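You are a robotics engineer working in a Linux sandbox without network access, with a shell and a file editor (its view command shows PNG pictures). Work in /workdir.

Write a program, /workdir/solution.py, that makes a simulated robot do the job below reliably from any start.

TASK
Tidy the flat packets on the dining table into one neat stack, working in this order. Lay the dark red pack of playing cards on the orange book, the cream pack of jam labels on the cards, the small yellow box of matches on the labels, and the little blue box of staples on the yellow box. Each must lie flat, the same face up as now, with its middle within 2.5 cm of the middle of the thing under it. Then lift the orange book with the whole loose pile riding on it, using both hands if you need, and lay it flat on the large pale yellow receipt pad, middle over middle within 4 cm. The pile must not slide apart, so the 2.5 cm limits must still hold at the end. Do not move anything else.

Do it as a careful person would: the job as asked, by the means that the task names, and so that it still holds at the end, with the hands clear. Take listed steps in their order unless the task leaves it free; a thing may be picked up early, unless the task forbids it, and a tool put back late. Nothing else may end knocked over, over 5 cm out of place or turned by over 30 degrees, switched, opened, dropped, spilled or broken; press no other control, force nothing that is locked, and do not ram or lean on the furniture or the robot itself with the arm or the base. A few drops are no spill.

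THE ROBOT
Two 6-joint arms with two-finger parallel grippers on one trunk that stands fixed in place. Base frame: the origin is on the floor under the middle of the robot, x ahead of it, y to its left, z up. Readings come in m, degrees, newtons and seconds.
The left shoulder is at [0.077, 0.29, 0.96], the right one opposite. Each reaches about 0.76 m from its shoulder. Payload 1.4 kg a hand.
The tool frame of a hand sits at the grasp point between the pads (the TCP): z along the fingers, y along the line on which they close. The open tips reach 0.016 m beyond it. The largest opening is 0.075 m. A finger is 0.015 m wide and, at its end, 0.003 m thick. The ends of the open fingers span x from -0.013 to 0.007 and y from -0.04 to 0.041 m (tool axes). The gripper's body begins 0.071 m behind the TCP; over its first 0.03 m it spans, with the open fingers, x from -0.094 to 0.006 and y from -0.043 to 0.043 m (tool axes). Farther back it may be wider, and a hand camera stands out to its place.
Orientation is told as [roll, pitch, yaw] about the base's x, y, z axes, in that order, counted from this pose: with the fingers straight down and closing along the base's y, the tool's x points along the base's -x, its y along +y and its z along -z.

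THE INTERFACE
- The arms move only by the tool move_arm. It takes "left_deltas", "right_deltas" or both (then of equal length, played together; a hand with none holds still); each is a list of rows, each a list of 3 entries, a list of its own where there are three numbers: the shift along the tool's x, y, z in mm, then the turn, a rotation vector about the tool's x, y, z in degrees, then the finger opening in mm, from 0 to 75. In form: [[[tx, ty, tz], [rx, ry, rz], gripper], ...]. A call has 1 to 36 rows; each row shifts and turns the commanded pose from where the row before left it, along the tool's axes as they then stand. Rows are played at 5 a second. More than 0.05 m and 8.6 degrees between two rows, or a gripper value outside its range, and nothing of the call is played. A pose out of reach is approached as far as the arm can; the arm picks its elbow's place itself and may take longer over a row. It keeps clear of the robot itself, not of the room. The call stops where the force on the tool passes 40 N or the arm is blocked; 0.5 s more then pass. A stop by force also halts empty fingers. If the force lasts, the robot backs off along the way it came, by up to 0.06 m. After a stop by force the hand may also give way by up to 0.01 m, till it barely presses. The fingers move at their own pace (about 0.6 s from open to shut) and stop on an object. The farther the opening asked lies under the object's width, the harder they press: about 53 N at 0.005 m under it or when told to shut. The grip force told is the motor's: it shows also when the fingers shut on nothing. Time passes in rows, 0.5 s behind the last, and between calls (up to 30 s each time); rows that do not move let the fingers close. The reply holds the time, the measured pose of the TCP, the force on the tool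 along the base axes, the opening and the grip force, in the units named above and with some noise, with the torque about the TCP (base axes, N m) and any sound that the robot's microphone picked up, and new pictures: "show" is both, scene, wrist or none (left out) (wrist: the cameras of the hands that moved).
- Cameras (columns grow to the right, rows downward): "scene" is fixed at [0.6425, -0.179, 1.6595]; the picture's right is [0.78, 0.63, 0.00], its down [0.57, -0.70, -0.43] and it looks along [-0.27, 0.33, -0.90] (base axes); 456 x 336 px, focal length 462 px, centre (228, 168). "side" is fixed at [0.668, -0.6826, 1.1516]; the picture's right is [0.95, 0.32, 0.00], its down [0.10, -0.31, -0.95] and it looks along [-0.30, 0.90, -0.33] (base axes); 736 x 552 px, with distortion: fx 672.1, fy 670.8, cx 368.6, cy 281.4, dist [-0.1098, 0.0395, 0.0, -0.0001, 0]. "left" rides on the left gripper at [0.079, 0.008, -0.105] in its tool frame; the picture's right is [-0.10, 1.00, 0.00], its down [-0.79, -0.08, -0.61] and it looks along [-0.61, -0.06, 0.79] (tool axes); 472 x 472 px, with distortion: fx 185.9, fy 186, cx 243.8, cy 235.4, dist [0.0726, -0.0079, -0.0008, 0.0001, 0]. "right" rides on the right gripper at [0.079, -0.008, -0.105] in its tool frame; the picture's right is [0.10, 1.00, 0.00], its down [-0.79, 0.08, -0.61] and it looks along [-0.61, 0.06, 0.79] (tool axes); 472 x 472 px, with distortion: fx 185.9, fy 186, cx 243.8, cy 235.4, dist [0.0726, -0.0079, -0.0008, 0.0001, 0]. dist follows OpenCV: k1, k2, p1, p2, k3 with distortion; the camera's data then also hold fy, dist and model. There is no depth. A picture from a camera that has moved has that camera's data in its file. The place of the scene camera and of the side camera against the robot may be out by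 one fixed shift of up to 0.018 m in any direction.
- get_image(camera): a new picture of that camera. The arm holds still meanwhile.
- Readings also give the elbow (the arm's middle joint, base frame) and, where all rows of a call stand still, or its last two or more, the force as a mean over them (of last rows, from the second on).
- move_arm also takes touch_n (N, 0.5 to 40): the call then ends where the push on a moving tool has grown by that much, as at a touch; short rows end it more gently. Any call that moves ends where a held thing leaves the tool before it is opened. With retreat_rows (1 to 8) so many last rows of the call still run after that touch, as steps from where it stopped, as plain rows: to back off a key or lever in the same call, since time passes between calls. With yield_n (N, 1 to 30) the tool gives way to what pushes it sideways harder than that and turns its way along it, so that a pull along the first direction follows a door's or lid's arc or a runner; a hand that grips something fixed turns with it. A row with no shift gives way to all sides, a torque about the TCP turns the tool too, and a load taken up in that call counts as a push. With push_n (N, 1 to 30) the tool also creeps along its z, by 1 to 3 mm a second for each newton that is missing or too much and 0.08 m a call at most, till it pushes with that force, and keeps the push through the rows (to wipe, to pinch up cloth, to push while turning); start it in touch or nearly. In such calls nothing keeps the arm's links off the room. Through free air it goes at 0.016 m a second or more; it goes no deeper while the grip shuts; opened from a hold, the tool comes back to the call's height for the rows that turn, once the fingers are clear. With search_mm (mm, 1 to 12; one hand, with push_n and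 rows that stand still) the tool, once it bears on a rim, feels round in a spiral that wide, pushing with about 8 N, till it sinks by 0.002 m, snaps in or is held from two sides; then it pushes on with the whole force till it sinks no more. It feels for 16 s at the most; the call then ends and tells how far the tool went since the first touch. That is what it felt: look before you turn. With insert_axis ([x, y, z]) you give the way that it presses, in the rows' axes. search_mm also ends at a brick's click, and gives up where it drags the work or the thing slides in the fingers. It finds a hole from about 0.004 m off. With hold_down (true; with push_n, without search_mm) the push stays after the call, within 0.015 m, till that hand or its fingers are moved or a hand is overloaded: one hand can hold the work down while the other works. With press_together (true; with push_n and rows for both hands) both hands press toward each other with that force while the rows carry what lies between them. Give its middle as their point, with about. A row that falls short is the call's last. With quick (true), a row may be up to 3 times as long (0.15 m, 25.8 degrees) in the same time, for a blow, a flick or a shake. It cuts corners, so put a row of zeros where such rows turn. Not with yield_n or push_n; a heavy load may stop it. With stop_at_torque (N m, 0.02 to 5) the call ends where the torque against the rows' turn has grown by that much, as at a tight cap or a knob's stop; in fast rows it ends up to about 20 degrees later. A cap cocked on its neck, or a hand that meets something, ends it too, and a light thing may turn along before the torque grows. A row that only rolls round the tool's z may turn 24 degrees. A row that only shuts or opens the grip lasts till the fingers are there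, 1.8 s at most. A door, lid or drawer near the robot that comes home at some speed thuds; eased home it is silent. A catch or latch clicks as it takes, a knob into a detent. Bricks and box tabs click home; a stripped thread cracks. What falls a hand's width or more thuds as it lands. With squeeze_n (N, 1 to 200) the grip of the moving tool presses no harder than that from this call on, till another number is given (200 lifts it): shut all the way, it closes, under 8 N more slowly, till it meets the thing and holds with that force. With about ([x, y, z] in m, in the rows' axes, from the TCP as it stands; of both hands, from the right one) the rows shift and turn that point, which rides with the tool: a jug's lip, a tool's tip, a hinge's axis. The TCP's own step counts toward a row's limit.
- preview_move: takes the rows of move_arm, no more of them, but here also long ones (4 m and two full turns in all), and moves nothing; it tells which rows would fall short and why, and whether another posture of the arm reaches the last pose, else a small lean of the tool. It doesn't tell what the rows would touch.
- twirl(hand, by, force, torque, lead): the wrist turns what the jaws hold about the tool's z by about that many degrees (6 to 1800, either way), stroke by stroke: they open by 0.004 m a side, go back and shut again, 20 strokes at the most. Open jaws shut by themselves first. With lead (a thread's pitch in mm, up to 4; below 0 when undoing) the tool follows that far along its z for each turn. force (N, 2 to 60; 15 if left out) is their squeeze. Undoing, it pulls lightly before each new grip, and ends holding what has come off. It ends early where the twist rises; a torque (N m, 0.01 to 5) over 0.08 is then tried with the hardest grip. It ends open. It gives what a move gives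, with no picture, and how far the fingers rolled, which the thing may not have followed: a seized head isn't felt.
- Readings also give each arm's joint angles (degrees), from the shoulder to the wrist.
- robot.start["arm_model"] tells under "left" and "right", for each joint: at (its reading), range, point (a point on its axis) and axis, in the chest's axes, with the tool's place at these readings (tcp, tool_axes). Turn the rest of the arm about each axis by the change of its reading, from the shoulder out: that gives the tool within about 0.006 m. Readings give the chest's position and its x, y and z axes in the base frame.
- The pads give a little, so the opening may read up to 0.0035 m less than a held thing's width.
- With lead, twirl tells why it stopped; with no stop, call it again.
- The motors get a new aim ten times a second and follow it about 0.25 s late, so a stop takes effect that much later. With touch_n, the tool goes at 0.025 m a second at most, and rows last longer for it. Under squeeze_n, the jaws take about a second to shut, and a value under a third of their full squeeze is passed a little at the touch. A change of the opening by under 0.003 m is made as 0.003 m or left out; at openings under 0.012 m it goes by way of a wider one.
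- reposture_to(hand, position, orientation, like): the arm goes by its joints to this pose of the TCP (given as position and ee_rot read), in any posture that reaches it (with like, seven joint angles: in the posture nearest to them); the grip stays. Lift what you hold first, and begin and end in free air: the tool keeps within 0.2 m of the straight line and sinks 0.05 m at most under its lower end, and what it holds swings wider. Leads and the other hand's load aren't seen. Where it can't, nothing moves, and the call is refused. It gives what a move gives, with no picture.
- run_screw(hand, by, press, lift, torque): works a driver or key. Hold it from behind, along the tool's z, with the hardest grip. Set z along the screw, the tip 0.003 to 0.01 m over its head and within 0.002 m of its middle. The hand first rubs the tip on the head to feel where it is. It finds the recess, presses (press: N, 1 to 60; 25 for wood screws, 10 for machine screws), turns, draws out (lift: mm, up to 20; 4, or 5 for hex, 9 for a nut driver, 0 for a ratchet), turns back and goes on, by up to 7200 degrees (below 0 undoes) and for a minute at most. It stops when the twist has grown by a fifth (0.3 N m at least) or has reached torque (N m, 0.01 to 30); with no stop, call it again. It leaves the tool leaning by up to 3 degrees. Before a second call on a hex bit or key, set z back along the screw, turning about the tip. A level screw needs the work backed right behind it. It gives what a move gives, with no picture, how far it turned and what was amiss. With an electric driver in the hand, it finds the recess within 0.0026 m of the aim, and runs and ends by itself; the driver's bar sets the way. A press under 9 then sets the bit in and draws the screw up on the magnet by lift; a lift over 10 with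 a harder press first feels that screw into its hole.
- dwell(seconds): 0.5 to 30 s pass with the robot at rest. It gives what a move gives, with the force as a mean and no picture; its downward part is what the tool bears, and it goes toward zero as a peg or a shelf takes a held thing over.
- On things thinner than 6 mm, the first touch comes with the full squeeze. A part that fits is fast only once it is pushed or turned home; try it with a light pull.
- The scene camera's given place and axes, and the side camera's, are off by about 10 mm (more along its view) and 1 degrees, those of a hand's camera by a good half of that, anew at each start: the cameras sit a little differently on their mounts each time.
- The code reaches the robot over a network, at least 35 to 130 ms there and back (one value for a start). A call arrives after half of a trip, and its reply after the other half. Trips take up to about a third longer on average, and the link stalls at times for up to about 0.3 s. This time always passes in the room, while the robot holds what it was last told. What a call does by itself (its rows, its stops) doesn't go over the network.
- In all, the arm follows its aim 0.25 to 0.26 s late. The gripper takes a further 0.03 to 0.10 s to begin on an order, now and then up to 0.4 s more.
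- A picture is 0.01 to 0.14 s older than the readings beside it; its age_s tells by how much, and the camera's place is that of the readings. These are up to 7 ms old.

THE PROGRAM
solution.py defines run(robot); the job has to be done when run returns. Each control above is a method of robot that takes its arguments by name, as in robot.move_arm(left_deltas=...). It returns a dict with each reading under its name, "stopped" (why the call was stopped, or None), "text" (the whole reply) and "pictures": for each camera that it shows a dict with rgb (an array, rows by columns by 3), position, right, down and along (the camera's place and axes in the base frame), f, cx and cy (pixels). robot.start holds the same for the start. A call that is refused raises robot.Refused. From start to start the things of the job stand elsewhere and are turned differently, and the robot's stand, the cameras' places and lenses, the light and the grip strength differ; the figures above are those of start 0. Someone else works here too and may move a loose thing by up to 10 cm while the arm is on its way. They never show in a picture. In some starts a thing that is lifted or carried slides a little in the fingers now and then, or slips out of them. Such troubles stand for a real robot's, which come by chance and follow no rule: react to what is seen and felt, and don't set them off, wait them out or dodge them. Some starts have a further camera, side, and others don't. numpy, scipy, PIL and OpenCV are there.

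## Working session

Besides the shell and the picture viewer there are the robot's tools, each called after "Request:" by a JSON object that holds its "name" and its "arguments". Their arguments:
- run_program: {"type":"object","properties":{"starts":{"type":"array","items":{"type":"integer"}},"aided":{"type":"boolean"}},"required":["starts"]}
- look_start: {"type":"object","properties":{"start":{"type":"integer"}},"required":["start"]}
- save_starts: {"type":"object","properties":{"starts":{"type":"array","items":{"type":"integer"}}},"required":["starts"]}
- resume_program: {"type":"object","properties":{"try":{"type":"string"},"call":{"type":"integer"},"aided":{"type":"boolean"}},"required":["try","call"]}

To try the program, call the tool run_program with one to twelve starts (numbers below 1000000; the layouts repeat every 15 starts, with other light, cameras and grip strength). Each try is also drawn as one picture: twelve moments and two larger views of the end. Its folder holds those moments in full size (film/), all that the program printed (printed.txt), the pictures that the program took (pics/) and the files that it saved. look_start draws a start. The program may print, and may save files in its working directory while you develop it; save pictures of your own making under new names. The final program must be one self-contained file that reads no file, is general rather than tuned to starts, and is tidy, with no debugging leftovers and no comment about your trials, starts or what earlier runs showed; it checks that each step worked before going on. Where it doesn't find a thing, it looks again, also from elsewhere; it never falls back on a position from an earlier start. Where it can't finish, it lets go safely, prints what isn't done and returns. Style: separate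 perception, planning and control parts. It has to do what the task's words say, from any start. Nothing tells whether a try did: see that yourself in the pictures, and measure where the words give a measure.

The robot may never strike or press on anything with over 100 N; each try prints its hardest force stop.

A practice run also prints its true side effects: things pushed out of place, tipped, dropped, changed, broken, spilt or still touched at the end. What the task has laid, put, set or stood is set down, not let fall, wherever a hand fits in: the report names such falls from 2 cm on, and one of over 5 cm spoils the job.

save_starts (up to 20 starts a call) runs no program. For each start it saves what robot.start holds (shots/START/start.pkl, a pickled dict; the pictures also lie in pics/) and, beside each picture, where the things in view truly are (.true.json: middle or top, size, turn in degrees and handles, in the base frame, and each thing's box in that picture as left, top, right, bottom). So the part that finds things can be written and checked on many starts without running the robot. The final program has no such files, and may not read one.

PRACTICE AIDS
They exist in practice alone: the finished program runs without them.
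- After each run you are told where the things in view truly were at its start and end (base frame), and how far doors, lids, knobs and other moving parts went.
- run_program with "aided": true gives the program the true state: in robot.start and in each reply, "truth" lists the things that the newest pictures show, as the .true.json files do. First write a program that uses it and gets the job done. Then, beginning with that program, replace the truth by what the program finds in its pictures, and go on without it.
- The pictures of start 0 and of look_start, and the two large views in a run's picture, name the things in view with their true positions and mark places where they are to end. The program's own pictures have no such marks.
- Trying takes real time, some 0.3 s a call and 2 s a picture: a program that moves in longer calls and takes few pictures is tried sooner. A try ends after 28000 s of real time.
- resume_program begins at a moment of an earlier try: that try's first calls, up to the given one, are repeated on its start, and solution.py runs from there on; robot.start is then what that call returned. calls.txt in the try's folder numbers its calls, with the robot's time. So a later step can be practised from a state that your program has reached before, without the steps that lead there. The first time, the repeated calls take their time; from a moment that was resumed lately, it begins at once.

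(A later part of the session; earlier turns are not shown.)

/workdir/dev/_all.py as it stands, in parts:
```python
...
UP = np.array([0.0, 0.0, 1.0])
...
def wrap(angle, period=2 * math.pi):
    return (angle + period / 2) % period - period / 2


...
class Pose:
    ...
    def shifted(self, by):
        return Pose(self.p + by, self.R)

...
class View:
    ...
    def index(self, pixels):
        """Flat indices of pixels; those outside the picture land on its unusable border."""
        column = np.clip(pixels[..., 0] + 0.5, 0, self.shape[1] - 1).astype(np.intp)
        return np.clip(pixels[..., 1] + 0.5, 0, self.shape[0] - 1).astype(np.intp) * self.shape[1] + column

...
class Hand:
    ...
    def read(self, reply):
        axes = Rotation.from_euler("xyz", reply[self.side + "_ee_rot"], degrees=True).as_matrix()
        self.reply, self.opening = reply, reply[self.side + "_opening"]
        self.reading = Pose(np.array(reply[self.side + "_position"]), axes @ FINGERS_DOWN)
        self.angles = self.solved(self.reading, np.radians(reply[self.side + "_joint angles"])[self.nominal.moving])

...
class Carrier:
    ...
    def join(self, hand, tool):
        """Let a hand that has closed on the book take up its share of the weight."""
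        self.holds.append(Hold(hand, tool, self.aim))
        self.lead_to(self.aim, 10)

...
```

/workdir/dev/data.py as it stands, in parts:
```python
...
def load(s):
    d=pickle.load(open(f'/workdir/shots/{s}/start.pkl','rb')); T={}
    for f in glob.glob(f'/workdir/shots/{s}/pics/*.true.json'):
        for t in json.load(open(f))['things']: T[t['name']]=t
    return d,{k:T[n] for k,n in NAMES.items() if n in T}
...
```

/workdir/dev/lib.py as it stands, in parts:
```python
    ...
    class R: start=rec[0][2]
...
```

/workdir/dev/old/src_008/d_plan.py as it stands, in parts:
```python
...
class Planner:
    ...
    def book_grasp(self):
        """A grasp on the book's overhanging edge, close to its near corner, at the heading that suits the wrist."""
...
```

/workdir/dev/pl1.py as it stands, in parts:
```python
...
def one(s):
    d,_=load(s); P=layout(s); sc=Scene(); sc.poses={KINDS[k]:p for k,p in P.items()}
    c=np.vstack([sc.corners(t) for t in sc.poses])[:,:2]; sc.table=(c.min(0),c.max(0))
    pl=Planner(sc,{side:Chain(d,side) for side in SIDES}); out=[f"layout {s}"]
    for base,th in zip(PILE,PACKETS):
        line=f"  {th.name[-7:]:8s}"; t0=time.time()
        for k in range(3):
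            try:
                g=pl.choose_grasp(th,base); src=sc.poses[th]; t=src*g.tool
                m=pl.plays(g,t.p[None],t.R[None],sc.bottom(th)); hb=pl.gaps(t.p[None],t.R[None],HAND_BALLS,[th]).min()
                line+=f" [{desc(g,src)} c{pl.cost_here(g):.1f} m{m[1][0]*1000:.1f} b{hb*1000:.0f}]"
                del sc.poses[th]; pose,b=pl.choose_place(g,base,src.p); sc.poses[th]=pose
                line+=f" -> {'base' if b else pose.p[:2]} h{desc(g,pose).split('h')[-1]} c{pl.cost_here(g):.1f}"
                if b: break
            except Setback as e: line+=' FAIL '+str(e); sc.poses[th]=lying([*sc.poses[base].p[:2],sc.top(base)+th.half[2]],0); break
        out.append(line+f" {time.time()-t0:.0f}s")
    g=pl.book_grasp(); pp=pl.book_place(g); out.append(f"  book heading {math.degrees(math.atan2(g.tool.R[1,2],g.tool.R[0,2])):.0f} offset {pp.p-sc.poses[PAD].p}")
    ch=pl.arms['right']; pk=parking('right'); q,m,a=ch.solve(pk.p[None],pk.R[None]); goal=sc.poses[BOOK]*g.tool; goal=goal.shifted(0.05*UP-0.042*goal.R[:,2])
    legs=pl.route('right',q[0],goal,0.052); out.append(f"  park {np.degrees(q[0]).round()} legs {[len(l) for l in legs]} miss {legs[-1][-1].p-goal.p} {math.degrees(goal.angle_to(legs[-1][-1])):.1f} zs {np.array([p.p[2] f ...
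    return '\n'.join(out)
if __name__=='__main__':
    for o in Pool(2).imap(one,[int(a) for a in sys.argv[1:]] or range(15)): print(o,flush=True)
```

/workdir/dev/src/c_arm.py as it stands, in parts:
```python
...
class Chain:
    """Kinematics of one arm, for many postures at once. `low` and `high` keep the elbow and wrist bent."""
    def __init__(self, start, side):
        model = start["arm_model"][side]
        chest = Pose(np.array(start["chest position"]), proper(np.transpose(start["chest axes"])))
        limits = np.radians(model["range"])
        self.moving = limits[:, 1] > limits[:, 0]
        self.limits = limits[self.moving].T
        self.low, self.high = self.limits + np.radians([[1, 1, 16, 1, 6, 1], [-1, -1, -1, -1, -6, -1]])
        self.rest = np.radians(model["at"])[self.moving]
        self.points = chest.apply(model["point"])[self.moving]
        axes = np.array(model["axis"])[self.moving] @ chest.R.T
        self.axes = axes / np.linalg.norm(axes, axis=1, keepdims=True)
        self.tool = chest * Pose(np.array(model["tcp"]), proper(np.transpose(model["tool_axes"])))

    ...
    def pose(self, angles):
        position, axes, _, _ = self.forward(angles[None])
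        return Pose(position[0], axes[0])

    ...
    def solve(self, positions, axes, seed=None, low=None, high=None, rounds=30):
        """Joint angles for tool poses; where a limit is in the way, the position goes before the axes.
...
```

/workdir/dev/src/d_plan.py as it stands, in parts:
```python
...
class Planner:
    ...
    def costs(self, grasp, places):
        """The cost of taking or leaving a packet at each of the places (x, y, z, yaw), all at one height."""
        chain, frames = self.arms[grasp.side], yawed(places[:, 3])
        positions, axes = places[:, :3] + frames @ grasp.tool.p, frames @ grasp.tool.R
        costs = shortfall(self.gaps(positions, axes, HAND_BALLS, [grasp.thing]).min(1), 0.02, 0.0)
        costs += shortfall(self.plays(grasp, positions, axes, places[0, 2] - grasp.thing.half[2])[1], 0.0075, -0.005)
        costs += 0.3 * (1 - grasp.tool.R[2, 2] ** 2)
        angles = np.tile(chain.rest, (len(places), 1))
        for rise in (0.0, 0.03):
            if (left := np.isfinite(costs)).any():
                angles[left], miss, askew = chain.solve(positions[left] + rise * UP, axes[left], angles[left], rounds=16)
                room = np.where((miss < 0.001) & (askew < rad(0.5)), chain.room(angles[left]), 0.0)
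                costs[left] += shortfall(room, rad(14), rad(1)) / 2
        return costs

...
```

```bash
cd /workdir; cat runs/010_start0/log.txt | cut -c1-260; cat runs/010_start0/printed.txt
```

```text
[18] scene book [ 0.57  -0.039  0.808] -0 [0 1]; pad [0.643 0.182 0.829] 90 [3 2]; cream [0.639 0.181 0.803] 0 [-1  1]; binder [0.639 0.205 0.766] -0 ; lower [ 0.573 -0.009  0.77 ] -0 [3 1]; laptop [ 0.623 -0.455  0.765] -3 ; cards [0.428 0.176 0.758] 90 [2 2]
[18] pick pack of playing cards right lean 35.0 width 0.06
[22]   sight r cards q 2.07 seen 1.00 [0.421 0.18  0.757] yaw 90 tilt 0.0 err [-4.9  6.1 -1.5] truetilt 0
[22]   gauge [ 7.395 -4.097  1.457]
[27]   sight r cards q 1.77 seen 1.00 [0.428 0.178 0.758] yaw 90 tilt 0.0 err [2.1 4.1 0.3] truetilt 0
[27]   gauge [ 0.339 -2.121 -0.308]
[43]   held r cards q 1.31 seen 0.67 [0.425 0.168 0.839] yaw 89 tilt 1.0 err [ 4.2 -6.6  2.7] truetilt 0
[43]   in hand [ 0.247 -8.419  2.107] 1.8942 0.0597
[43] lay pack of playing cards on orange book [ 0.57  -0.039  0.834] -0.0517
[46]   held r cards q 1.89 seen 0.69 [ 0.571 -0.036  0.875] yaw 2 tilt 2.9 err [ 8.4 -3.8 -0.5] truetilt 3
[46]   in hand [ 7.764  0.486 -1.061] 1.3546 0.0597
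[46]   sight r book q 2.41 seen 0.59 [ 0.575 -0.044  0.808] yaw -0 tilt 0.0 err [ 5.  -4.  -0.1] truetilt 90
[46]   gauge [-4.67   5.096  0.132]
[48]   held r cards q 1.98 seen 0.67 [ 0.571 -0.038  0.849] yaw 0 tilt 0.6 err [ 4.6  1.6 -0.1] truetilt 1
[48]   in hand [ 0.408  0.484 -0.035] 0.3419 0.0597
[61]   sight r cards q 2.26 seen 1.00 [ 0.57  -0.039  0.833] yaw 0 tilt 0.0 err [ 3.8  1.6 -1.3] truetilt 0
[61] pick pack of jam labels right lean 30.0 width 0.06
[65]   sight r labels q 2.29 seen 1.00 [ 0.389 -0.151  0.751] yaw 53 tilt 0.0 err [ 3.1  1.1 -2.7] truetilt 0
[65]   gauge [-2.188 -1.481  2.749]
[65]   glance r staples q 1.75 seen 0.88 [ 0.409 -0.005  0.756] yaw -62 tilt 0.0 err [ 2.5  4.9 -1.3] truetilt 0
[68]   sight r labels q 2.28 seen 1.00 [ 0.386 -0.151  0.754] yaw 53 tilt 0.0 err [-0.5  1.5 -0.3] truetilt 0
[68]   gauge [ 1.411 -1.882  0.336]
[84]   held r labels q 1.82 seen 0.75 [ 0.386 -0.154  0.836] yaw 53 tilt 0.8 err [ 2.2  1.5 -0.6] truetilt 1
[84]   in hand [ 0.2    0.616 -0.524] 0.4533 0.0591
[84] lay pack of jam labels on pack of playing cards [ 0.57  -0.039  0.846] 0.1156
[87]   held r labels q 1.97 seen 0.75 [ 0.569 -0.038  0.904] yaw 1 tilt 0.6 err [ 5.6 -0.8 -0.7] truetilt 1
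[87]   in hand [ 0.051 -0.103  0.096] 0.2024 0.0591
[87]   sight r cards q 2.22 seen 0.79 [ 0.571 -0.041  0.834] yaw 0 tilt 0.0 err [ 4.8 -0.4 -0.2] truetilt 0
[87]   gauge [-0.999  1.968  0.201]
[92]   held r labels q 2.15 seen 0.75 [ 0.571 -0.039  0.865] yaw 0 tilt 0.6 err [ 5.5 -1.5  0.3] truetilt 0
[92]   in hand [-0.218 -0.017  0.018] 0.2307 0.0591
[103]   sight r labels q 2.40 seen 1.00 [ 0.569 -0.039  0.846] yaw 0 tilt 0.0 err [ 3.2  1.1 -0.3] truetilt 0
[103] pick box of matches right lean 30.0 width 0.05
[107]   sight r matches q 2.15 seen 1.00 [0.386 0.077 0.76 ] yaw 86 tilt 0.0 err [-1.2  3.3 -0.4] truetilt 0
[107]   gauge [ 2.461 -1.38   0.438]
[110]   sight r matches q 2.12 seen 1.00 [0.387 0.076 0.76 ] yaw 85 tilt 0.0 err [ 0.4  2.3 -0.1] truetilt 0
[110]   gauge [ 0.8   -0.428  0.055]
[110]   glance r staples q 2.12 seen 0.68 [ 0.407 -0.009  0.756] yaw -61 tilt 0.0 err [ 1.4  1.  -1. ] truetilt 0
[123]   held r matches q 1.89 seen 0.64 [0.387 0.073 0.845] yaw 86 tilt 1.3 err [1.3 2.3 1.3] truetilt 1
[123]   in hand [-0.275  0.115  0.603] 0.6897 0.0491
[123] lay box of matches on pack of jam labels [ 0.569 -0.039  0.86 ] 0.1728
[125]   held r matches q 1.85 seen 0.67 [ 0.567 -0.035  0.916] yaw 0 tilt 1.1 err [ 9.3 -1.5 -1. ] truetilt 1
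[125]   in hand [ 2.312  0.608 -1.019] 1.1285 0.0491
[125]   sight r labels q 2.40 seen 0.78 [ 0.571 -0.042  0.847] yaw 0 tilt 0.0 err [ 5.3 -2.3  0.6] truetilt 0
[125]   gauge [-2.1    3.398 -0.649]
[129]   held r matches q 1.84 seen 0.64 [ 0.566 -0.041  0.875] yaw 1 tilt 1.5 err [3.9 0.2 1. ] truetilt 1
[129]   in hand [-3.171 -0.822  1.647] 1.3013 0.0491
[143]   sight r matches q 2.10 seen 1.00 [ 0.571 -0.037  0.858] yaw 0 tilt 0.0 err [ 4.5  4.7 -2.3] truetilt 0
[144] pick box of staples left lean 40.0 width 0.035
[148]   sight l staples q 1.90 seen 1.00 [ 0.409 -0.015  0.756] yaw -61 tilt 0.0 err [ 3.2 -5.4 -0.5] truetilt 0
[148]   gauge [-1.84   6.372  1.037]
[152]   sight l staples q 1.56 seen 1.00 [ 0.412 -0.015  0.756] yaw -61 tilt 0.0 err [ 5.7 -5.3 -1.4] truetilt 0
[152]   gauge [-4.343  6.283  1.879]
[167]   held l staples q 1.61 seen 0.53 [ 0.404 -0.002  0.845] yaw -59 tilt 2.1 err [-2.2  6.9  4. ] truetilt 2
[167]   in hand [-3.797  6.53   3.967] 2.1254 0.0346
[167] lay box of staples on box of matches [ 0.571 -0.037  0.878] -14.9477
[170]   held l staples q 1.79 seen 0.56 [ 0.571 -0.043  0.932] yaw -16 tilt 2.2 err [7.1 6.7 4.9] truetilt 2
[170]   in hand [ 1.982 -0.137 -0.077] 1.4396 0.0346
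[170]   sight l matches q 2.02 seen 1.00 [ 0.568 -0.035  0.865] yaw 1 tilt 0.0 err [2.1 6.6 4.7] truetilt 0
[170]   gauge [ 2.402 -1.964 -4.73 ]
[174]   held l staples q 1.80 seen 0.61 [ 0.567 -0.035  0.893] yaw -12 tilt 2.1 err [5.8 6.5 0.5] truetilt 1
[174]   in hand [-2.507  1.891  0.67 ] 3.2664 0.0346
[183]   sight l staples q 2.16 seen 1.00 [ 0.571 -0.041  0.877] yaw -19 tilt 0.0 err [5.4 1.8 0.5] truetilt 0
[187]   sight l book q 2.00 seen 0.86 [ 0.573 -0.033  0.807] yaw 0 tilt 0.0 err [ 3.5  7.3 -0.9] truetilt 90
[187]   gauge [-3.131 -6.205  0.901]
[187]   sight l pad q 2.13 seen 1.00 [0.642 0.181 0.83 ] yaw 90 tilt 0.0 err [2.2 0.9 0.6] truetilt 0
[187]   glance l cream q 2.12 seen 0.63 [0.637 0.18  0.806] yaw 0 tilt 0.0 err [-2.6  0.1  3.4] truetilt 90
[187]   glance l matches q 1.66 seen 0.71 [ 0.571 -0.043  0.859] yaw 0 tilt 0.0 err [ 5.2 -0.8 -1.5] truetilt 0
[187]   glance l staples q 1.91 seen 1.00 [ 0.57  -0.044  0.876] yaw -18 tilt 0.0 err [ 4.1 -0.6 -1.1] truetilt 0
[187] scene book [ 0.57  -0.039  0.808] 0 [0 1]; pad [0.642 0.181 0.829] 90 [2 1]; cream [0.637 0.18  0.803] 0 [-3  0]; binder [0.639 0.205 0.766] -0 ; lower [ 0.573 -0.009  0.77 ] -0 [3 1]; laptop [ 0.623 -0.455  0.765] -3 ; cards [ 0.57  -0.039  0.834] 0 [3 
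[187] book plan rooms -2.8164 8.9041 headings [75.0, -59.00000000000001] yaw 0.0 offset [-0.024 -0.002  0.024]
[193]   sight l book q 1.32 seen 0.43 [ 0.569 -0.039  0.807] yaw -0 tilt 0.0 err [-1.5  0.8 -0.9] truetilt 90
[193]   gauge [1.832 0.343 0.911]
[199]   sight r book q 1.71 seen 0.59 [ 0.569 -0.044  0.808] yaw -1 tilt 0.0 err [-1.4 -3.8  0.3] truetilt 90
[199]   gauge [ 1.789  4.943 -0.274]
[201]   sight r book q 1.54 seen 0.76 [ 0.572 -0.033  0.809] yaw 0 tilt 0.0 err [1.8 7.  1.4] truetilt 90
[201]   gauge [-1.487 -5.926 -1.351]
[218]    carry [ 0.573 -0.039  0.817] [-0.989 -0.622 -0.62 ] aim [ 0.567 -0.038  0.816] [0.84  0.618 0.376] [(0.0359, [3.0, 69.0, 99.0, -76.0, 18.0, 89.0])]
[219]    carry [ 0.573 -0.039  0.82 ] [-0.682  0.123 -0.519] aim [ 0.564 -0.038  0.822] [1.398 0.976 0.991] [(0.0359, [3.0, 69.0, 99.0, -76.0, 18.0, 90.0])]
[220]   watch l book q 1.26 seen 0.70 [ 0.571 -0.036  0.816] yaw 1 tilt 1.8 err [1.  1.2 1.8] truetilt 89
[220]   watch [-1.819  3.021 -3.9  ] [-1.659  0.779  1.073] believed [-0.682  0.123 -0.519]
[221]    carry [ 0.576 -0.036  0.839] [-0.899  0.146  1.035] aim [ 0.569 -0.04   0.842] [1.813 0.776 0.748] [(0.0359, [3.0, 66.0, 100.0, -76.0, 18.0, 93.0])]
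[222]    carry [ 0.58  -0.037  0.857] [-0.555 -0.471  0.816] aim [ 0.575 -0.043  0.859] [2.302 0.685 0.232] [(0.0359, [3.0, 64.0, 100.0, -76.0, 18.0, 94.0])]
[223]   watch l book q 1.48 seen 0.86 [ 0.586 -0.038  0.854] yaw 3 tilt 2.0 err [ 8.  -0.8 -1.6] truetilt 90
[223]   watch [ 5.788 -0.356 -3.065] [ 1.961 -0.289  3.454] believed [-0.555 -0.471  0.816]
[224]    carry [ 0.587 -0.038  0.898] [ 1.105 -0.979  2.278] aim [ 0.58  -0.044  0.898] [ 1.048  0.83  -1.963] [(0.0359, [3.0, 54.0, 105.0, -69.0, 20.0, 91.0])]
[225]    carry [ 0.59  -0.04   0.894] [ 0.495 -0.576  1.288] aim [ 0.583 -0.045  0.892] [ 0.361  1.413 -3.342] [(0.0359, [3.0, 54.0, 105.0, -67.0, 21.0, 89.0])]
[226]   watch l book q 1.50 seen 0.87 [ 0.587 -0.039  0.896] yaw 0 tilt 0.6 err [5.3 1.  0.4] truetilt 91
[226]   watch [-2.611  0.974  1.918] [ 0.283 -0.49   0.124] believed [ 0.495 -0.576  1.288]
[228]   watch l book q 1.61 seen 0.97 [ 0.587 -0.042  0.899] yaw -0 tilt 2.1 err [ 5.  -1.5  3.3] truetilt 91
[228]   watch [-0.321 -2.569  2.895] [-2.024 -0.384 -0.386] believed [ 0.283 -0.49   0.124]
[235]   watch l book q 1.60 seen 0.78 [ 0.584 -0.04   0.9  ] yaw -2 tilt 1.9 err [1.9 0.4 4.2] truetilt 90
[235]   watch [-3.486  1.783  1.739] [-1.841 -0.577 -1.826] believed [-2.106 -0.1   -0.525]
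[236]   watch r book q 1.45 seen 0.78 [ 0.584 -0.04   0.899] yaw 0 tilt 1.6 err [ 1.6 -0.2  2.7] truetilt 90
[236]   watch [-0.713 -1.609 -1.231] [-1.437 -0.64   0.252] believed [-1.949 -0.37  -1.72 ]
[237]    carry [ 0.59  -0.006  0.901] [-1.595 -0.897  0.015] aim [ 0.59  -0.008  0.89 ] [ 0.505  1.481 -3.362] [(0.0359, [8.0, 54.0, 103.0, -65.0, 26.0, 89.0]), (0.0359, [11.0, 57.0, 105.0, -74.0, 42.0, 95.0])]
[238]    carry [0.596 0.033 0.898] [-0.837 -1.106  0.09 ] aim [0.597 0.031 0.884] [ 1.095  1.869 -3.306] [(0.0359, [12.0, 57.0, 98.0, -65.0, 30.0, 91.0]), (0.0359, [6.0, 58.0, 105.0, -73.0, 37.0, 94.0])]
[239]    carry [0.604 0.071 0.894] [-0.173 -0.869  0.166] aim [0.606 0.068 0.878] [ 1.537  2.489 -3.333] [(0.0359, [16.0, 61.0, 92.0, -64.0, 34.0, 93.0]), (0.0359, [1.0, 58.0, 103.0, -72.0, 32.0, 93.0])]
[240]   watch l book q 1.58 seen 0.82 [0.606 0.073 0.894] yaw -1 tilt 1.4 err [2.6 2.4 2.6] truetilt 90
[240]   watch [ 1.375  2.957 -0.46 ] [-1.11  -0.829 -0.982] believed [-0.379 -0.914  0.101]
[241]   watch r book q 1.53 seen 0.77 [0.605 0.071 0.894] yaw 1 tilt 0.7 err [ 1.7 -0.2  2.8] truetilt 90
[241]   watch [-1.784 -3.313  0.805] [-0.581 -0.297  0.71 ] believed [-1.302 -0.773 -0.967]
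[242]    carry [0.609 0.107 0.891] [-0.394  0.043  0.653] aim [0.61  0.104 0.878] [ 1.547  2.494 -3.344] [(0.0359, [20.0, 64.0, 86.0, -61.0, 38.0, 93.0]), (0.0359, [-4.0, 59.0, 102.0, -70.0, 27.0, 93.0])]
[243]    carry [0.614 0.142 0.895] [-0.158 -0.147  0.349] aim [0.614 0.14  0.88 ] [ 1.604  2.456 -3.453] [(0.0359, [24.0, 66.0, 80.0, -57.0, 42.0, 93.0]), (0.0359, [-8.0, 60.0, 99.0, -68.0, 23.0, 92.0])]
[244]    carry [0.619 0.179 0.894] [ 0.016 -0.134  0.146] aim [0.619 0.177 0.878] [ 1.634  2.484 -3.519] [(0.0359, [27.0, 70.0, 72.0, -53.0, 46.0, 93.0]), (0.0359, [-12.0, 61.0, 95.0, -65.0, 18.0, 92.0])]
[245]   watch l book q 1.47 seen 0.81 [0.621 0.182 0.892] yaw -2 tilt 0.7 err [3.9 2.4 0. ] truetilt 90
[245]   watch [ 2.134  3.209 -1.906] [-0.452 -0.563 -1.823] believed [-0.025 -0.192  0.094]
[246]   watch r book q 1.41 seen 0.77 [0.62  0.182 0.896] yaw -1 tilt 0.6 err [3.  2.2 4.2] truetilt 90
[246]   watch [-1.821 -0.6    4.111] [ 0.006 -0.629 -0.813] believed [-0.502 -0.651 -1.915]
[247]    carry [0.617 0.181 0.863] [-0.412  0.496 -0.605] aim [0.617 0.173 0.847] [ 1.613  2.801 -3.12 ] [(0.0359, [27.0, 74.0, 71.0, -55.0, 46.0, 94.0]), (0.0359, [-12.0, 66.0, 94.0, -69.0, 19.0, 93.0])]
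[248]    carry [0.618 0.18  0.864] [-0.335  0.347 -0.406] aim [0.618 0.171 0.849] [ 1.802  2.581 -2.833] [(0.0359, [27.0, 74.0, 70.0, -55.0, 45.0, 94.0]), (0.0359, [-12.0, 66.0, 94.0, -69.0, 19.0, 93.0])]
[249]   watch l book q 1.48 seen 0.82 [0.62  0.181 0.86 ] yaw -2 tilt 0.8 err [6.  1.1 0.6] truetilt 89
[249]   watch [ 1.261  0.713 -4.045] [-0.763  0.04  -2.249] believed [-0.42   0.171 -0.418]
[250]   watch r book q 1.41 seen 0.78 [0.619 0.182 0.863] yaw -1 tilt 0.3 err [4.9 1.7 4.3] truetilt 89
[250]   watch [-1.178  0.675  3.962] [-0.24   0.171 -1.074] believed [-0.814 -0.006 -2.182]
[279]   sight l book q 2.13 seen 0.86 [0.608 0.184 0.853] yaw -2 tilt 0.0 err [-0.2 -0.3 -0.4] truetilt 90
[279]   glance l staples q 1.80 seen 0.88 [0.608 0.172 0.921] yaw -21 tilt 0.0 err [ 4.3  0.5 -1.7] truetilt 0
[279] scene book [0.608 0.184 0.853] -2 [0 0]; pad [0.642 0.181 0.829] 90 [3 1]; cream [0.637 0.18  0.803] 0 [-3  0]; binder [0.639 0.205 0.766] -0 ; lower [ 0.573 -0.009  0.77 ] -0 [3 1]; laptop [ 0.623 -0.455  0.765] -3 ; cards [0.617 0.182 0.879] -1 [12  2]
[279] pick box of staples left lean 35.0 width 0.035
[283]   sight l staples q 2.15 seen 1.00 [0.608 0.174 0.924] yaw -21 tilt 0.0 err [4.  2.9 0.7] truetilt 0
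[283]   gauge [ 0.278 -2.401 -1.198]
[289]   sight l staples q 2.13 seen 1.00 [0.606 0.17  0.923] yaw -20 tilt 0.0 err [ 2.4 -0.7 -0.5] truetilt 0
[289]   gauge [ 1.912  1.187 -0.031]
[303]   held l staples q 2.00 seen 0.60 [0.607 0.171 1.003] yaw -20 tilt 2.5 err [ 5.  -1.1  1. ] truetilt 3
[303]   in hand [ 0.121 -0.449 -2.597] 0.9027 0.034
[303] lay box of staples on box of matches [0.618 0.178 0.923] -1.1006
[305]   held l staples q 1.96 seen 0.60 [0.617 0.181 0.979] yaw -2 tilt 1.8 err [6.  0.1 0.4] truetilt 2
[305]   in hand [ 0.057  0.01  -0.277] 0.7255 0.034
[305]   sight l matches q 2.29 seen 1.00 [0.611 0.173 0.906] yaw -2 tilt 0.0 err [ 6.8 -0.5  0.6] truetilt 0
[305]   gauge [ 7.5    4.81  -0.575]
[310]   held l staples q 1.98 seen 0.60 [0.614 0.178 0.934] yaw 1 tilt 1.7 err [ 7.6  4.7 -0.2] truetilt 1
[310]   in hand [-0.469  0.37   0.373] 1.2911 0.034
[324]   sight l staples q 2.19 seen 1.00 [0.624 0.179 0.923] yaw -2 tilt 0.0 err [14.3  6.6 -0.1] truetilt 0
```

View /workdir/start0/pics/000_side.png

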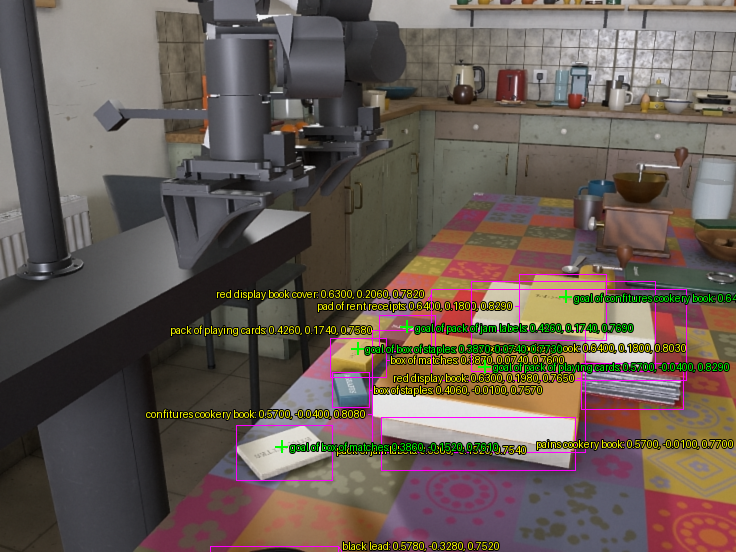

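```bash
cd /workdir; ls runs/011_start3 runs/011_start3/film; grep -n "book plan" -A70 runs/011_start3/log.txt | cut -c1-230 | head -90
```

```text
runs/011_start3:
calls.txt
film
film.png
log.txt
pics
printed.txt
rec.pkl
solution.py

runs/011_start3/film:
00_0s.png
01_25s.png
02_90s.png
03_116s.png
04_155s.png
05_195s.png
06_256s.png
07_350s.png
08_431s.png
09_546s.png
10_716s.png
11_852s.png
94:[334] book plan rooms -5.6964 3.113 headings [75.0, -71.0] yaw 0.0 offset [-0.022 -0.006  0.024]
95-[340]   sight l book q 1.55 seen 0.54 [ 0.578 -0.088  0.807] yaw 0 tilt 0.0 err [ 7.7  1.6 -0.9] truetilt 90
96-[340]   gauge [-5.367 -1.685  0.905]
97-[346]   sight r book q 1.64 seen 0.59 [ 0.572 -0.089  0.806] yaw 0 tilt 0.0 err [ 2.3  0.5 -1.9] truetilt 90
98-[346]   gauge [-0.007 -0.619  1.903]
99-[351]   sight r book q 1.56 seen 0.76 [ 0.573 -0.086  0.809] yaw 1 tilt 0.0 err [3.3 3.9 1.4] truetilt 90
100-[351]   gauge [-0.957 -3.98  -1.378]
101-[371]    carry [ 0.576 -0.091  0.824] [-1.074 -1.348  0.307] aim [ 0.571 -0.09   0.818] [1.217 0.611 0.38 ] [(0.0359, [-3.0, 67.0, 100.0, -77.0, 10.0, 85.0])]
102-[372]   watch l book q 1.39 seen 0.88 [ 0.573 -0.091  0.822] yaw 0 tilt 1.4 err [ 0.7 -2.5 -0.7] truetilt 91
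103-[372]   watch [-2.882 -0.803 -2.147] [-1.077 -0.829 -0.003] believed [-1.074 -1.348  0.307]
104-[373]    carry [ 0.581 -0.091  0.851] [-0.56   0.378 -0.009] aim [ 0.582 -0.089  0.854] [1.807 1.061 0.378] [(0.0359, [-3.0, 63.0, 101.0, -74.0, 10.0, 88.0])]
105-[374]    carry [ 0.584 -0.09   0.854] [-0.329  1.349 -0.313] aim [ 0.585 -0.088  0.862] [2.024 0.913 0.385] [(0.0359, [-3.0, 63.0, 100.0, -74.0, 11.0, 89.0])]
106-[375]    carry [ 0.585 -0.09   0.858] [ 0.004  1.466 -0.519] aim [ 0.585 -0.088  0.867] [2.202 0.17  0.57 ] [(0.0359, [-3.0, 63.0, 101.0, -75.0, 11.0, 90.0])]
107-[376]   watch l book q 1.43 seen 0.96 [ 0.584 -0.089  0.859] yaw -0 tilt 3.6 err [ 0.9 -0.7  1.5] truetilt 88
108-[376]   watch [-0.891  1.682  0.198] [ 1.882  3.023 -0.184] believed [ 0.004  1.466 -0.519]
109-[377]    carry [ 0.591 -0.089  0.897] [ 0.939 -0.23   0.58 ] aim [ 0.593 -0.09   0.901] [ 0.985 -1.759  0.721] [(0.0359, [-3.0, 56.0, 100.0, -68.0, 10.0, 87.0])]
110-[378]   watch l book q 1.70 seen 1.00 [ 0.593 -0.089  0.896] yaw 1 tilt 1.3 err [ 2.7 -1.4  0.1] truetilt 91
111-[378]   watch [ 1.644 -0.421 -1.298] [-0.861 -0.93   1.062] believed [ 0.939 -0.23   0.58 ]
112-[380]   watch l book q 1.59 seen 1.00 [ 0.592 -0.091  0.897] yaw -0 tilt 1.7 err [ 2.  -2.8  0.6] truetilt 91
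113-[380]   watch [-0.759 -1.424  0.548] [-0.849 -1.474 -0.471] believed [-0.861 -0.93   1.062]
114-[386]   watch l book q 1.64 seen 0.85 [ 0.594 -0.091  0.9  ] yaw 1 tilt 2.4 err [ 2.9 -2.8  2.3] truetilt 92
115-[386]   watch [ 1.176 -0.241  2.183] [-1.621 -1.75   1.17 ] believed [-1.138 -1.472 -0.386]
116-[387]   watch r book q 1.47 seen 0.83 [ 0.593 -0.091  0.9  ] yaw 1 tilt 1.5 err [ 1.9 -3.4  1.5] truetilt 92
117-[387]   watch [-1.488 -2.904 -1.256] [-1.103 -1.021  0.654] believed [-1.487 -1.406  1.374]
118-[388]    carry [ 0.597 -0.058  0.9  ] [-1.264 -1.674  0.298] aim [ 0.598 -0.054  0.9  ] [ 0.985 -1.759  0.721] [(0.0359, [1.0, 56.0, 100.0, -67.0, 15.0, 85.0]), (0.0359, [15.0, 63.0, 91.0, -66.0, 34.0, 88.0])]
119-[389]    carry [ 0.603 -0.019  0.899] [-0.994 -1.505  0.411] aim [ 0.604 -0.015  0.897] [ 1.259 -1.247  0.782] [(0.0359, [6.0, 58.0, 96.0, -66.0, 19.0, 87.0]), (0.0359, [10.0, 63.0, 92.0, -66.0, 30.0, 88.0])]
120-[390]    carry [0.607 0.017 0.899] [-0.804 -1.056  0.222] aim [0.609 0.021 0.894] [ 1.485 -0.744  0.73 ] [(0.0359, [10.0, 59.0, 94.0, -65.0, 24.0, 87.0]), (0.0359, [6.0, 63.0, 92.0, -66.0, 25.0, 89.0])]
121-[391]    carry [0.612 0.052 0.898] [-0.255 -1.053  0.146] aim [0.615 0.057 0.89 ] [ 1.683 -0.423  0.723] [(0.0359, [14.0, 62.0, 89.0, -64.0, 28.0, 89.0]), (0.0359, [2.0, 63.0, 91.0, -64.0, 21.0, 88.0])]
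122-[392]    carry [0.619 0.089 0.896] [-0.04  -0.556  0.2  ] aim [0.621 0.094 0.886] [ 1.718 -0.015  0.699] [(0.0359, [18.0, 65.0, 83.0, -61.0, 32.0, 89.0]), (0.0359, [-3.0, 64.0, 88.0, -62.0, 17.0, 88.0])]
123-[393]    carry [0.622 0.126 0.893] [ 0.125 -0.217  0.451] aim [0.625 0.13  0.884] [1.733 0.176 0.627] [(0.0359, [21.0, 68.0, 76.0, -58.0, 35.0, 90.0]), (0.0359, [-7.0, 65.0, 85.0, -59.0, 13.0, 87.0])]
124-[394]   watch l book q 1.70 seen 0.85 [0.627 0.128 0.892] yaw -1 tilt 1.2 err [3.8 1.5 0.8] truetilt 91
125-[394]   watch [ 4.21   1.01  -1.067] [-0.296 -1.12  -0.602] believed [ 0.135 -0.382  0.366]
126-[395]   watch r book q 1.45 seen 0.79 [0.627 0.124 0.893] yaw 0 tilt 0.6 err [ 3.6 -1.6  2.1] truetilt 91
127-[395]   watch [-1.91  -3.844  2.156] [-0.079 -0.6    0.198] believed [-0.509 -1.163 -0.654]
128-[396]    carry [0.625 0.125 0.868] [-0.19  -0.387  0.094] aim [0.621 0.13  0.854] [1.763 0.397 0.551] [(0.0359, [22.0, 72.0, 75.0, -60.0, 35.0, 90.0]), (0.0359, [-7.0, 70.0, 84.0, -62.0, 13.0, 87.0])]
129-[397]    carry [0.625 0.125 0.868] [-0.08  -1.393 -0.044] aim [0.619 0.13  0.849] [1.806 0.483 0.529] [(0.0359, [22.0, 72.0, 75.0, -61.0, 35.0, 89.0]), (0.0359, [-7.0, 70.0, 83.0, -64.0, 13.0, 88.0])]
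130-[398]    carry [0.624 0.125 0.867] [ 0.204 -1.905 -0.128] aim [0.617 0.13  0.844] [1.853 1.248 0.541] [(0.0359, [22.0, 73.0, 75.0, -63.0, 36.0, 89.0]), (0.0359, [-7.0, 70.0, 83.0, -63.0, 13.0, 87.0])]
131-[429]   sight l book q 2.23 seen 0.83 [0.602 0.1   0.855] yaw 5 tilt 0.0 err [1.1 0.5 1.5] truetilt 90
132-[429]   glance l matches q 0.57 seen 0.77 [0.584 0.126 0.905] yaw 5 tilt 0.0 err [ -33.2 -194.5  121.5] truetilt 36
133-[429]   glance l staples q 0.05 seen 1.00 [0.614 0.091 0.923] yaw 1 tilt 0.0 err [  17.3 -305.5  165.5] truetilt 0
134-[429] scene book [0.602 0.1   0.853] 5 [1 0]; pad [0.645 0.131 0.829] -90 [  6 -13]; cream [0.64  0.129 0.803] 0 [ 0 -1]; binder [0.64  0.156 0.766] 0 ; lower [ 0.574 -0.059  0.77 ] 0 [4 1]; laptop [ 0.626 -0.5    0.765] -3 ; 
135-[433]   sight l book q 2.25 seen 0.88 [0.603 0.1   0.854] yaw 5 tilt 0.0 err [ 1.7 -0.5  1.3] truetilt 90
136-[433]   gauge [-0.551  0.974 -1.31 ]
137-[433]   sight l pad q 1.59 seen 0.24 [0.643 0.145 0.829] yaw -93 tilt 0.0 err [ 4.   1.  -0.4] truetilt 0
138-[433]   glance l matches q 0.54 seen 0.77 [0.581 0.125 0.905] yaw 5 tilt 0.0 err [ -35.9 -195.4  121.4] truetilt 36
139-[433]   glance l staples q 0.03 seen 1.00 [0.611 0.091 0.923] yaw 1 tilt 0.0 err [  14.  -305.8  165.5] truetilt 0
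140-[433] scene book [0.602 0.1   0.853] 5 [1 0]; pad [0.643 0.145 0.829] -93 [4 1]; cream [0.64  0.129 0.803] 0 [ 0 -1]; binder [0.64  0.156 0.766] 0 ; lower [ 0.574 -0.059  0.77 ] 0 [4 1]; laptop [ 0.626 -0.5    0.765] -3 ; card
141:[433] book plan rooms 10.1024 8.8503 headings [75.0, -65.0] yaw 0.0 offset [-0.022 -0.006  0.024]
142-[439]   sight l book q 1.58 seen 0.67 [0.603 0.101 0.854] yaw 4 tilt 0.0 err [1.6 1.3 0.7] truetilt 90
143-[439]   gauge [-0.472 -0.849 -0.666]
144-[445]   sight r book q 1.57 seen 0.61 [0.608 0.106 0.853] yaw 5 tilt 0.0 err [ 7.   6.2 -0.4] truetilt 90
145-[445]   gauge [-5.838 -5.754  0.416]
146-[447]   sight r book q 1.56 seen 0.80 [0.603 0.108 0.855] yaw 6 tilt 0.0 err [2.1 7.6 1.5] truetilt 90
147-[447]   gauge [-0.941 -7.082 -1.53 ]
148-[465]    carry [0.604 0.102 0.873] [-0.204 -1.866  5.701] aim [0.599 0.1   0.855] [0.655 1.796 4.453] [(0.0359, [19.0, 71.0, 75.0, -60.0, 28.0, 89.0])]
149-[466]    carry [0.602 0.102 0.875] [ 0.252 -1.842  6.1  ] aim [0.597 0.098 0.85 ] [0.759 2.896 4.551] [(0.0359, [19.0, 71.0, 75.0, -61.0, 27.0, 90.0])]
150-[467]   watch l book q 1.63 seen 0.95 [0.604 0.103 0.871] yaw 7 tilt 1.7 err [ 4.5 -0.9  0.3] truetilt 91
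151-[467]   watch [ 2.245  1.218 -4.08 ] [ 0.217 -1.728  7.226] believed [ 0.252 -1.842  6.1  ]
152-[468]    carry [0.608 0.102 0.886] [ 0.417 -2.092  6.64 ] aim [0.605 0.097 0.863] [0.662 3.976 2.913] [(0.0359, [19.0, 69.0, 76.0, -60.0, 28.0, 90.0])]
153-[469]    carry [0.611 0.101 0.885] [ 0.507 -0.51   5.589] aim [0.609 0.096 0.861] [0.424 5.277 1.648] [(0.0359, [19.0, 69.0, 76.0, -60.0, 29.0, 91.0])]
154-[470]   watch l book q 1.72 seen 0.99 [0.608 0.103 0.885] yaw 5 tilt 0.2 err [ 3.2 -0.3  1.1] truetilt 90
155-[470]   watch [-3.206  1.236 -0.18 ] [ 0.231 -0.072  5.305] believed [ 0.507 -0.51   5.589]
156-[471]    carry [0.618 0.103 0.893] [-0.011  0.697  4.986] aim [0.623 0.094 0.869] [0.343 5.302 1.385] [(0.0359, [19.0, 69.0, 73.0, -56.0, 29.0, 91.0])]
157-[472]   watch l book q 1.69 seen 1.00 [0.617 0.104 0.894] yaw 5 tilt 0.7 err [ 3.2 -0.7  0.9] truetilt 89
158-[472]   watch [-1.017  1.542  0.709] [0.014 0.674 5.023] believed [-0.011  0.697  4.986]
159-[476]   watch l book q 1.75 seen 1.00 [0.617 0.102 0.894] yaw 5 tilt 0.8 err [ 2.7 -3.   0.3] truetilt 89
160-[476]   watch [-0.568 -2.241  0.439] [0.191 0.727 4.793] believed [0.014 0.674 5.023]
161-[482]   watch l book q 1.69 seen 0.85 [0.618 0.102 0.895] yaw 5 tilt 1.1 err [ 3.3 -2.9 -0.2] truetilt 89
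162-[482]   watch [0.57  0.349 1.053] [0.058 1.125 4.799] believed [0.164 1.1   4.668]
163-[483]   watch r book q 1.44 seen 0.82 [0.619 0.098 0.896] yaw 5 tilt 1.0 err [ 3.7 -6.9  1. ] truetilt 89
164-[483]   watch [ 0.372 -5.967  1.598] [-0.384  0.939  5.375] believed [-0.107  1.37   5.142]
165-[484]    carry [0.62  0.116 0.903] [ 0.013 -0.261  4.038] aim [0.624 0.114 0.867] [ 0.537  5.002 -0.282] [(0.0359, [21.0, 69.0, 72.0, -56.0, 32.0, 91.0]), (0.0359, [-5.0, 56.0, 101.0, -63.0, 24.0, 85.0])]
166-[485]    carry [0.622 0.14  0.898] [ 0.082 -0.681  1.492] aim [0.625 0.136 0.858] [ 0.642  5.158 -2.899] [(0.0359, [24.0, 70.0, 71.0, -56.0, 38.0, 91.0]), (0.0359, [-9.0, 59.0, 96.0, -61.0, 18.0, 84.0])]
167-[486]   watch l book q 1.72 seen 0.85 [0.622 0.144 0.898] yaw 1 tilt 0.8 err [ 3.2 -0.1  0.1] truetilt 91
168-[486]   watch [ 0.738  3.646 -0.688] [ 0.44  -0.642  0.951] believed [ 0.004 -0.811  1.481]
169-[487]   watch r book q 1.32 seen 0.80 [0.623 0.142 0.9  ] yaw 1 tilt 0.7 err [ 4.3 -2.5  1.9] truetilt 91
170-[487]   watch [ 0.757 -2.596  1.052] [ 0.369 -0.612  1.312] believed [ 0.54  -0.806  0.75 ]
171-[488]    carry [0.625 0.141 0.874] [ 0.708 -2.581  0.492] aim [0.623 0.134 0.821] [ 0.461  5.491 -3.644] [(0.0359, [24.0, 75.0, 68.0, -60.0, 39.0, 90.0]), (0.0359, [-9.0, 65.0, 92.0, -65.0, 17.0, 84.0])]
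172-[489]    carry [0.625 0.14  0.874] [ 0.683 -3.609  0.096] aim [0.619 0.132 0.81 ] [-0.016  7.083 -3.978] [(0.0359, [24.0, 75.0, 69.0, -61.0, 39.0, 90.0]), (0.0359, [-9.0, 66.0, 92.0, -67.0, 17.0, 85.0])]
173-[490]    carry [0.625 0.14  0.874] [ 0.678 -3.375 -0.063] aim [0.615 0.131 0.799] [-0.532  9.387 -4.068] [(0.0359, [24.0, 75.0, 69.0, -61.0, 39.0, 90.0]), (0.0359, [-9.0, 66.0, 91.0, -67.0, 17.0, 86.0])]
174-[507] Setback: a move was stopped in row 2 (right hand): the held thing left the tool; the commanded pose is now the measured one.
175-[514] Setback: a move was stopped in row 17 (right hand): the held thing left the tool; the commanded pose is now the measured one.
```

```bash
cd /workdir/dev; cp -r src old/src_011; export OMP_NUM_THREADS=1
python3 - <<'E'
import re
s=open('pl1.py').read()
a=s.index("    g=pl.book_grasp()"); b=s.index("    return '\\n'.join(out)")
s=s[:a]+s[b:]
s=s.replace("""line+=f" -> {'base' if b else pose.p[:2]}""","""tt=(pose*g.tool).shifted(0.06*UP); q,mi,ak=pl.arms[g.side].solve(tt.p[None],tt.R[None]); line+=f" el{math.degrees(q[0,2]):.0f}/{math.degrees(ak[0]):.0f} yaw{math.degrees(wrap(pose.yaw,math.pi)):.0f}"; line+=f" -> {'base' if b else pose.p[:2]}""")
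open('pl1.py','w').write(s)
E
python3 -c "
from lib import *
d,_=load(0); c=Chain(d,'right'); print(np.degrees(c.limits))"
sed -i 's/\[\[1, 1, 16, 1, 6, 1\]/[[1, 1, 27, 1, 6, 1]/' src/c_arm.py; sed -i 's/for rise in (0.0, 0.03):/for rise in (0.0, 0.055):/' src/d_plan.py
time python3 pl1.py
```

```text
[[-148.  -88.    2.  -88.    2. -118.]
 [ 173.  118.  175.   88.  178.  118.]]
layout 0
  g cards  [r w60 lean35 h90 c1.5 m0.5 b23] el52/0 yaw0 -> base h-0 c0.1 0s
   labels  [r w60 lean35 h52 c0.1 m7.5 b36] el49/0 yaw0 -> base h-0 c0.1 0s
  matches  [r w50 lean35 h85 c0.1 m10.0 b37] el45/0 yaw0 -> base h-0 c0.1 0s
  staples  [r w60 lean40 h29 c0.1 m7.5 b28] el49/0 yaw-30 -> base h60 c0.1 0s
layout 1
  g cards  [l w60 lean0 h-90 c0.0 m7.5 b92] el115/0 yaw75 -> [0.375 0.229] h75 c0.0 [r w60 lean35 h75 c0.1 m7.5 b37] el66/0 yaw0 -> base h-0 c0.1 5s
   labels  [r w60 lean30 h10 c0.1 m7.5 b41] el51/0 yaw0 -> base h-0 c0.1 0s
  matches  [r w50 lean30 h-0 c0.1 m10.0 b53] el47/0 yaw0 -> base h-0 c0.1 0s
  staples  [r w35 lean30 h42 c0.1 m10.0 b51] el40/0 yaw0 -> base h-0 c0.1 1s
layout 2
  g cards  [l w60 lean40 h90 c0.1 m7.5 b29] el44/0 yaw-15 -> base h-15 c0.1 0s
   labels  [r w60 lean40 h51 c0.1 m7.5 b25] el48/0 yaw-15 -> base h-15 c0.1 0s
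  matches  [r w50 lean40 h-8 c0.1 m10.0 b30] el44/0 yaw-15 -> base h-15 c0.1 0s
  staples  [r w35 lean40 h-36 c0.1 m10.0 b28] el37/0 yaw-15 -> base h-15 c0.3 0s
layout 3
  g cards  [l w60 lean0 h-90 c0.0 m7.5 b80] el110/0 yaw75 -> [0.392 0.209] h75 c0.0 [r w60 lean35 h75 c0.1 m7.5 b27] el66/0 yaw0 -> base h-0 c0.1 3s
   labels  [r w60 lean30 h27 c0.1 m7.5 b47] el51/0 yaw0 -> base h-0 c0.1 0s
  matches  [r w50 lean30 h93 c0.1 m10.0 b35] el47/0 yaw0 -> base h-0 c0.1 0s
  staples  [r w35 lean30 h-58 c0.1 m10.0 b44] el40/0 yaw-0 -> base h-0 c0.1 0s
layout 4
  g cards  [r w60 lean35 h90 c0.1 m7.5 b23] el66/0 yaw0 -> base h-0 c0.1 0s
   labels  [r w60 lean30 h-7 c0.1 m7.5 b44] el51/0 yaw0 -> base h-0 c0.1 0s
  matches  [r w50 lean30 h93 c0.1 m10.0 b43] el47/0 yaw0 -> base h-0 c0.1 0s
  staples  [r w35 lean30 h-11 c0.1 m10.0 b51] el40/0 yaw0 -> base h-0 c0.1 0s
layout 5
  g cards  [l w60 lean40 h-90 c0.2 m5.9 b29] el44/0 yaw-15 -> base h-15 c0.1 0s
   labels  [r w60 lean40 h90 c0.1 m7.5 b25] el49/0 yaw-15 -> base h-15 c0.1 0s
  matches  [r w50 lean40 h42 c0.1 m10.0 b30] el45/0 yaw-15 -> base h-15 c0.1 0s
  staples  [r w35 lean40 h51 c0.1 m10.0 b28] el38/0 yaw-15 -> base h-15 c0.3 1s
layout 6
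  g cards  [l w60 lean0 h-90 c0.0 m7.5 b92] el115/0 yaw75 -> [0.368 0.189] h75 c0.0 [r w60 lean30 h75 c0.1 m7.5 b41] el54/0 yaw0 -> base h-0 c0.1 6s
   labels  [r w60 lean30 h67 c0.1 m7.5 b43] el51/0 yaw0 -> base h-0 c0.1 0s
  matches  [r w50 lean30 h24 c0.1 m10.0 b53] el47/0 yaw-0 -> base h-0 c0.1 0s
  staples  [r w35 lean30 h25 c0.1 m10.0 b51] el40/0 yaw-0 -> base h-0 c0.1 0s
layout 7
  g cards  [l w60 lean40 h90 c0.9 m7.5 b11] el44/0 yaw-15 -> base h-15 c0.1 0s
   labels  [r w60 lean40 h-0 c0.1 m7.5 b25] el48/0 yaw-15 -> base h-15 c0.1 0s
  matches  [r w50 lean40 h35 c0.1 m10.0 b30] el44/0 yaw-15 -> base h-15 c0.1 0s
  staples  [r w35 lean40 h111 c0.1 m10.0 b28] el37/0 yaw-15 -> base h-15 c0.3 1s
layout 8
  g cards  [l w60 lean0 h-90 c0.0 m7.5 b60] el107/0 yaw75 -> [0.392 0.159] h75 c0.0 [r w60 lean25 h75 c0.1 m7.5 b42] el52/0 yaw0 -> base h-0 c0.1 4s
   labels  [r w60 lean25 h3 c0.1 m7.5 b58] el49/0 yaw0 -> base h-0 c0.1 0s
  matches  [r w50 lean25 h-5 c0.1 m10.0 b63] el45/0 yaw0 -> base h-0 c0.1 0s
  staples  [r w35 lean30 h82 c0.1 m10.0 b51] el54/0 yaw-0 -> base h-0 c0.1 0s
layout 9
  g cards  [l w60 lean0 h-90 c0.0 m7.5 b87] el113/0 yaw75 -> [0.382 0.209] h75 c0.0 [r w60 lean35 h75 c0.1 m7.5 b32] el65/0 yaw0 -> base h-0 c0.1 5s
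   labels  [r w60 lean30 h-0 c0.1 m7.5 b47] el51/0 yaw0 -> base h-0 c0.1 0s
  matches  [l w50 lean0 h-69 c0.0 m10.0 b33] el81/0 yaw0 -> [0.397 0.089] h-0 c0.0 [r w50 lean30 h-0 c0.1 m10.0 b53] el47/0 yaw0 -> base h-0 c0.1 8s
  staples  [r w35 lean35 h80 c0.4 m4.6 b16] el55/0 yaw0 -> base h-0 c0.1 0s
layout 10
  g cards  [l w60 lean0 h-90 c0.0 m7.5 b60] el79/0 yaw15 -> [0.386 0.049] h15 c0.0 [r w60 lean30 h15 c0.1 m7.5 b52] el54/0 yaw0 -> base h-0 c0.1 4s
   labels  [r w60 lean30 h8 c0.1 m7.5 b46] el51/0 yaw0 -> base h-0 c0.1 0s
  matches  [r w50 lean30 h87 c0.1 m10.0 b53] el47/0 yaw0 -> base h-0 c0.1 0s
  staples  [r w35 lean30 h67 c0.1 m7.5 b31] el40/0 yaw-0 -> base h-0 c0.1 0s
layout 11
  g cards  [l w60 lean20 h-90 c0.0 m7.5 b72] el51/0 yaw0 -> [ 0.382 -0.111] h-0 c0.0 [r w60 lean30 h-0 c0.1 m7.5 b52] el54/0 yaw0 -> base h-0 c0.1 5s
   labels  [r w60 lean30 h85 c0.1 m7.5 b19] el51/0 yaw0 -> base h-0 c0.1 0s
  matches  [l w50 lean0 h-40 c0.0 m10.0 b63] el108/0 yaw45 -> [0.367 0.109] h-135 c0.0 [r w50 lean30 h45 c0.1 m10.0 b53] el47/0 yaw0 -> base h-0 c0.1 10s
  staples  [r w35 lean30 h68 c0.1 m10.0 b44] el40/0 yaw0 -> base h-0 c0.1 1s
layout 12
  g cards  [r w60 lean30 h90 c0.1 m7.5 b52] el54/0 yaw0 -> base h-0 c0.1 0s
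   labels  [r w60 lean30 h60 c0.1 m7.5 b47] el51/0 yaw0 -> base h-0 c0.1 0s
  matches  [r w50 lean30 h93 c0.1 m7.5 b53] el47/0 yaw-0 -> base h-0 c0.1 0s
  staples  [r w60 lean40 h1 c0.1 m7.5 b28] el36/0 yaw-15 -> base h75 c0.3 1s
layout 13
  g cards  [l w60 lean35 h-90 c0.5 m3.4 b41] el124/0 yaw30 -> [0.384 0.159] h30 c0.1 [r w60 lean25 h30 c0.1 m7.5 b62] el52/0 yaw0 -> base h-0 c0.1 5s
   labels  [r w60 lean25 h-9 c0.1 m7.5 b39] el49/0 yaw0 -> base h-0 c0.1 0s
  matches  [r w50 lean25 h-28 c0.1 m10.0 b63] el45/0 yaw0 -> base h-0 c0.1 0s
  staples  [r w35 lean30 h96 c0.1 m10.0 b51] el54/0 yaw-0 -> base h-0 c0.1 0s
layout 14
  g cards  [l w60 lean0 h-90 c0.0 m7.5 b62] el104/0 yaw60 -> [0.39  0.159] h60 c0.0 [r w60 lean25 h60 c0.1 m7.5 b57] el52/0 yaw0 -> base h-0 c0.1 5s
   labels  [r w60 lean25 h95 c0.1 m7.5 b58] el49/0 yaw0 -> base h-0 c0.1 0s
  matches  [r w50 lean25 h-11 c0.1 m10.0 b63] el45/0 yaw0 -> base h-0 c0.1 0s
  staples  [r w35 lean30 h99 c0.1 m10.0 b51] el54/0 yaw-0 -> base h-0 c0.1 1s
real	0m40.952s
user	1m12.913s
sys	0m0.810s
```

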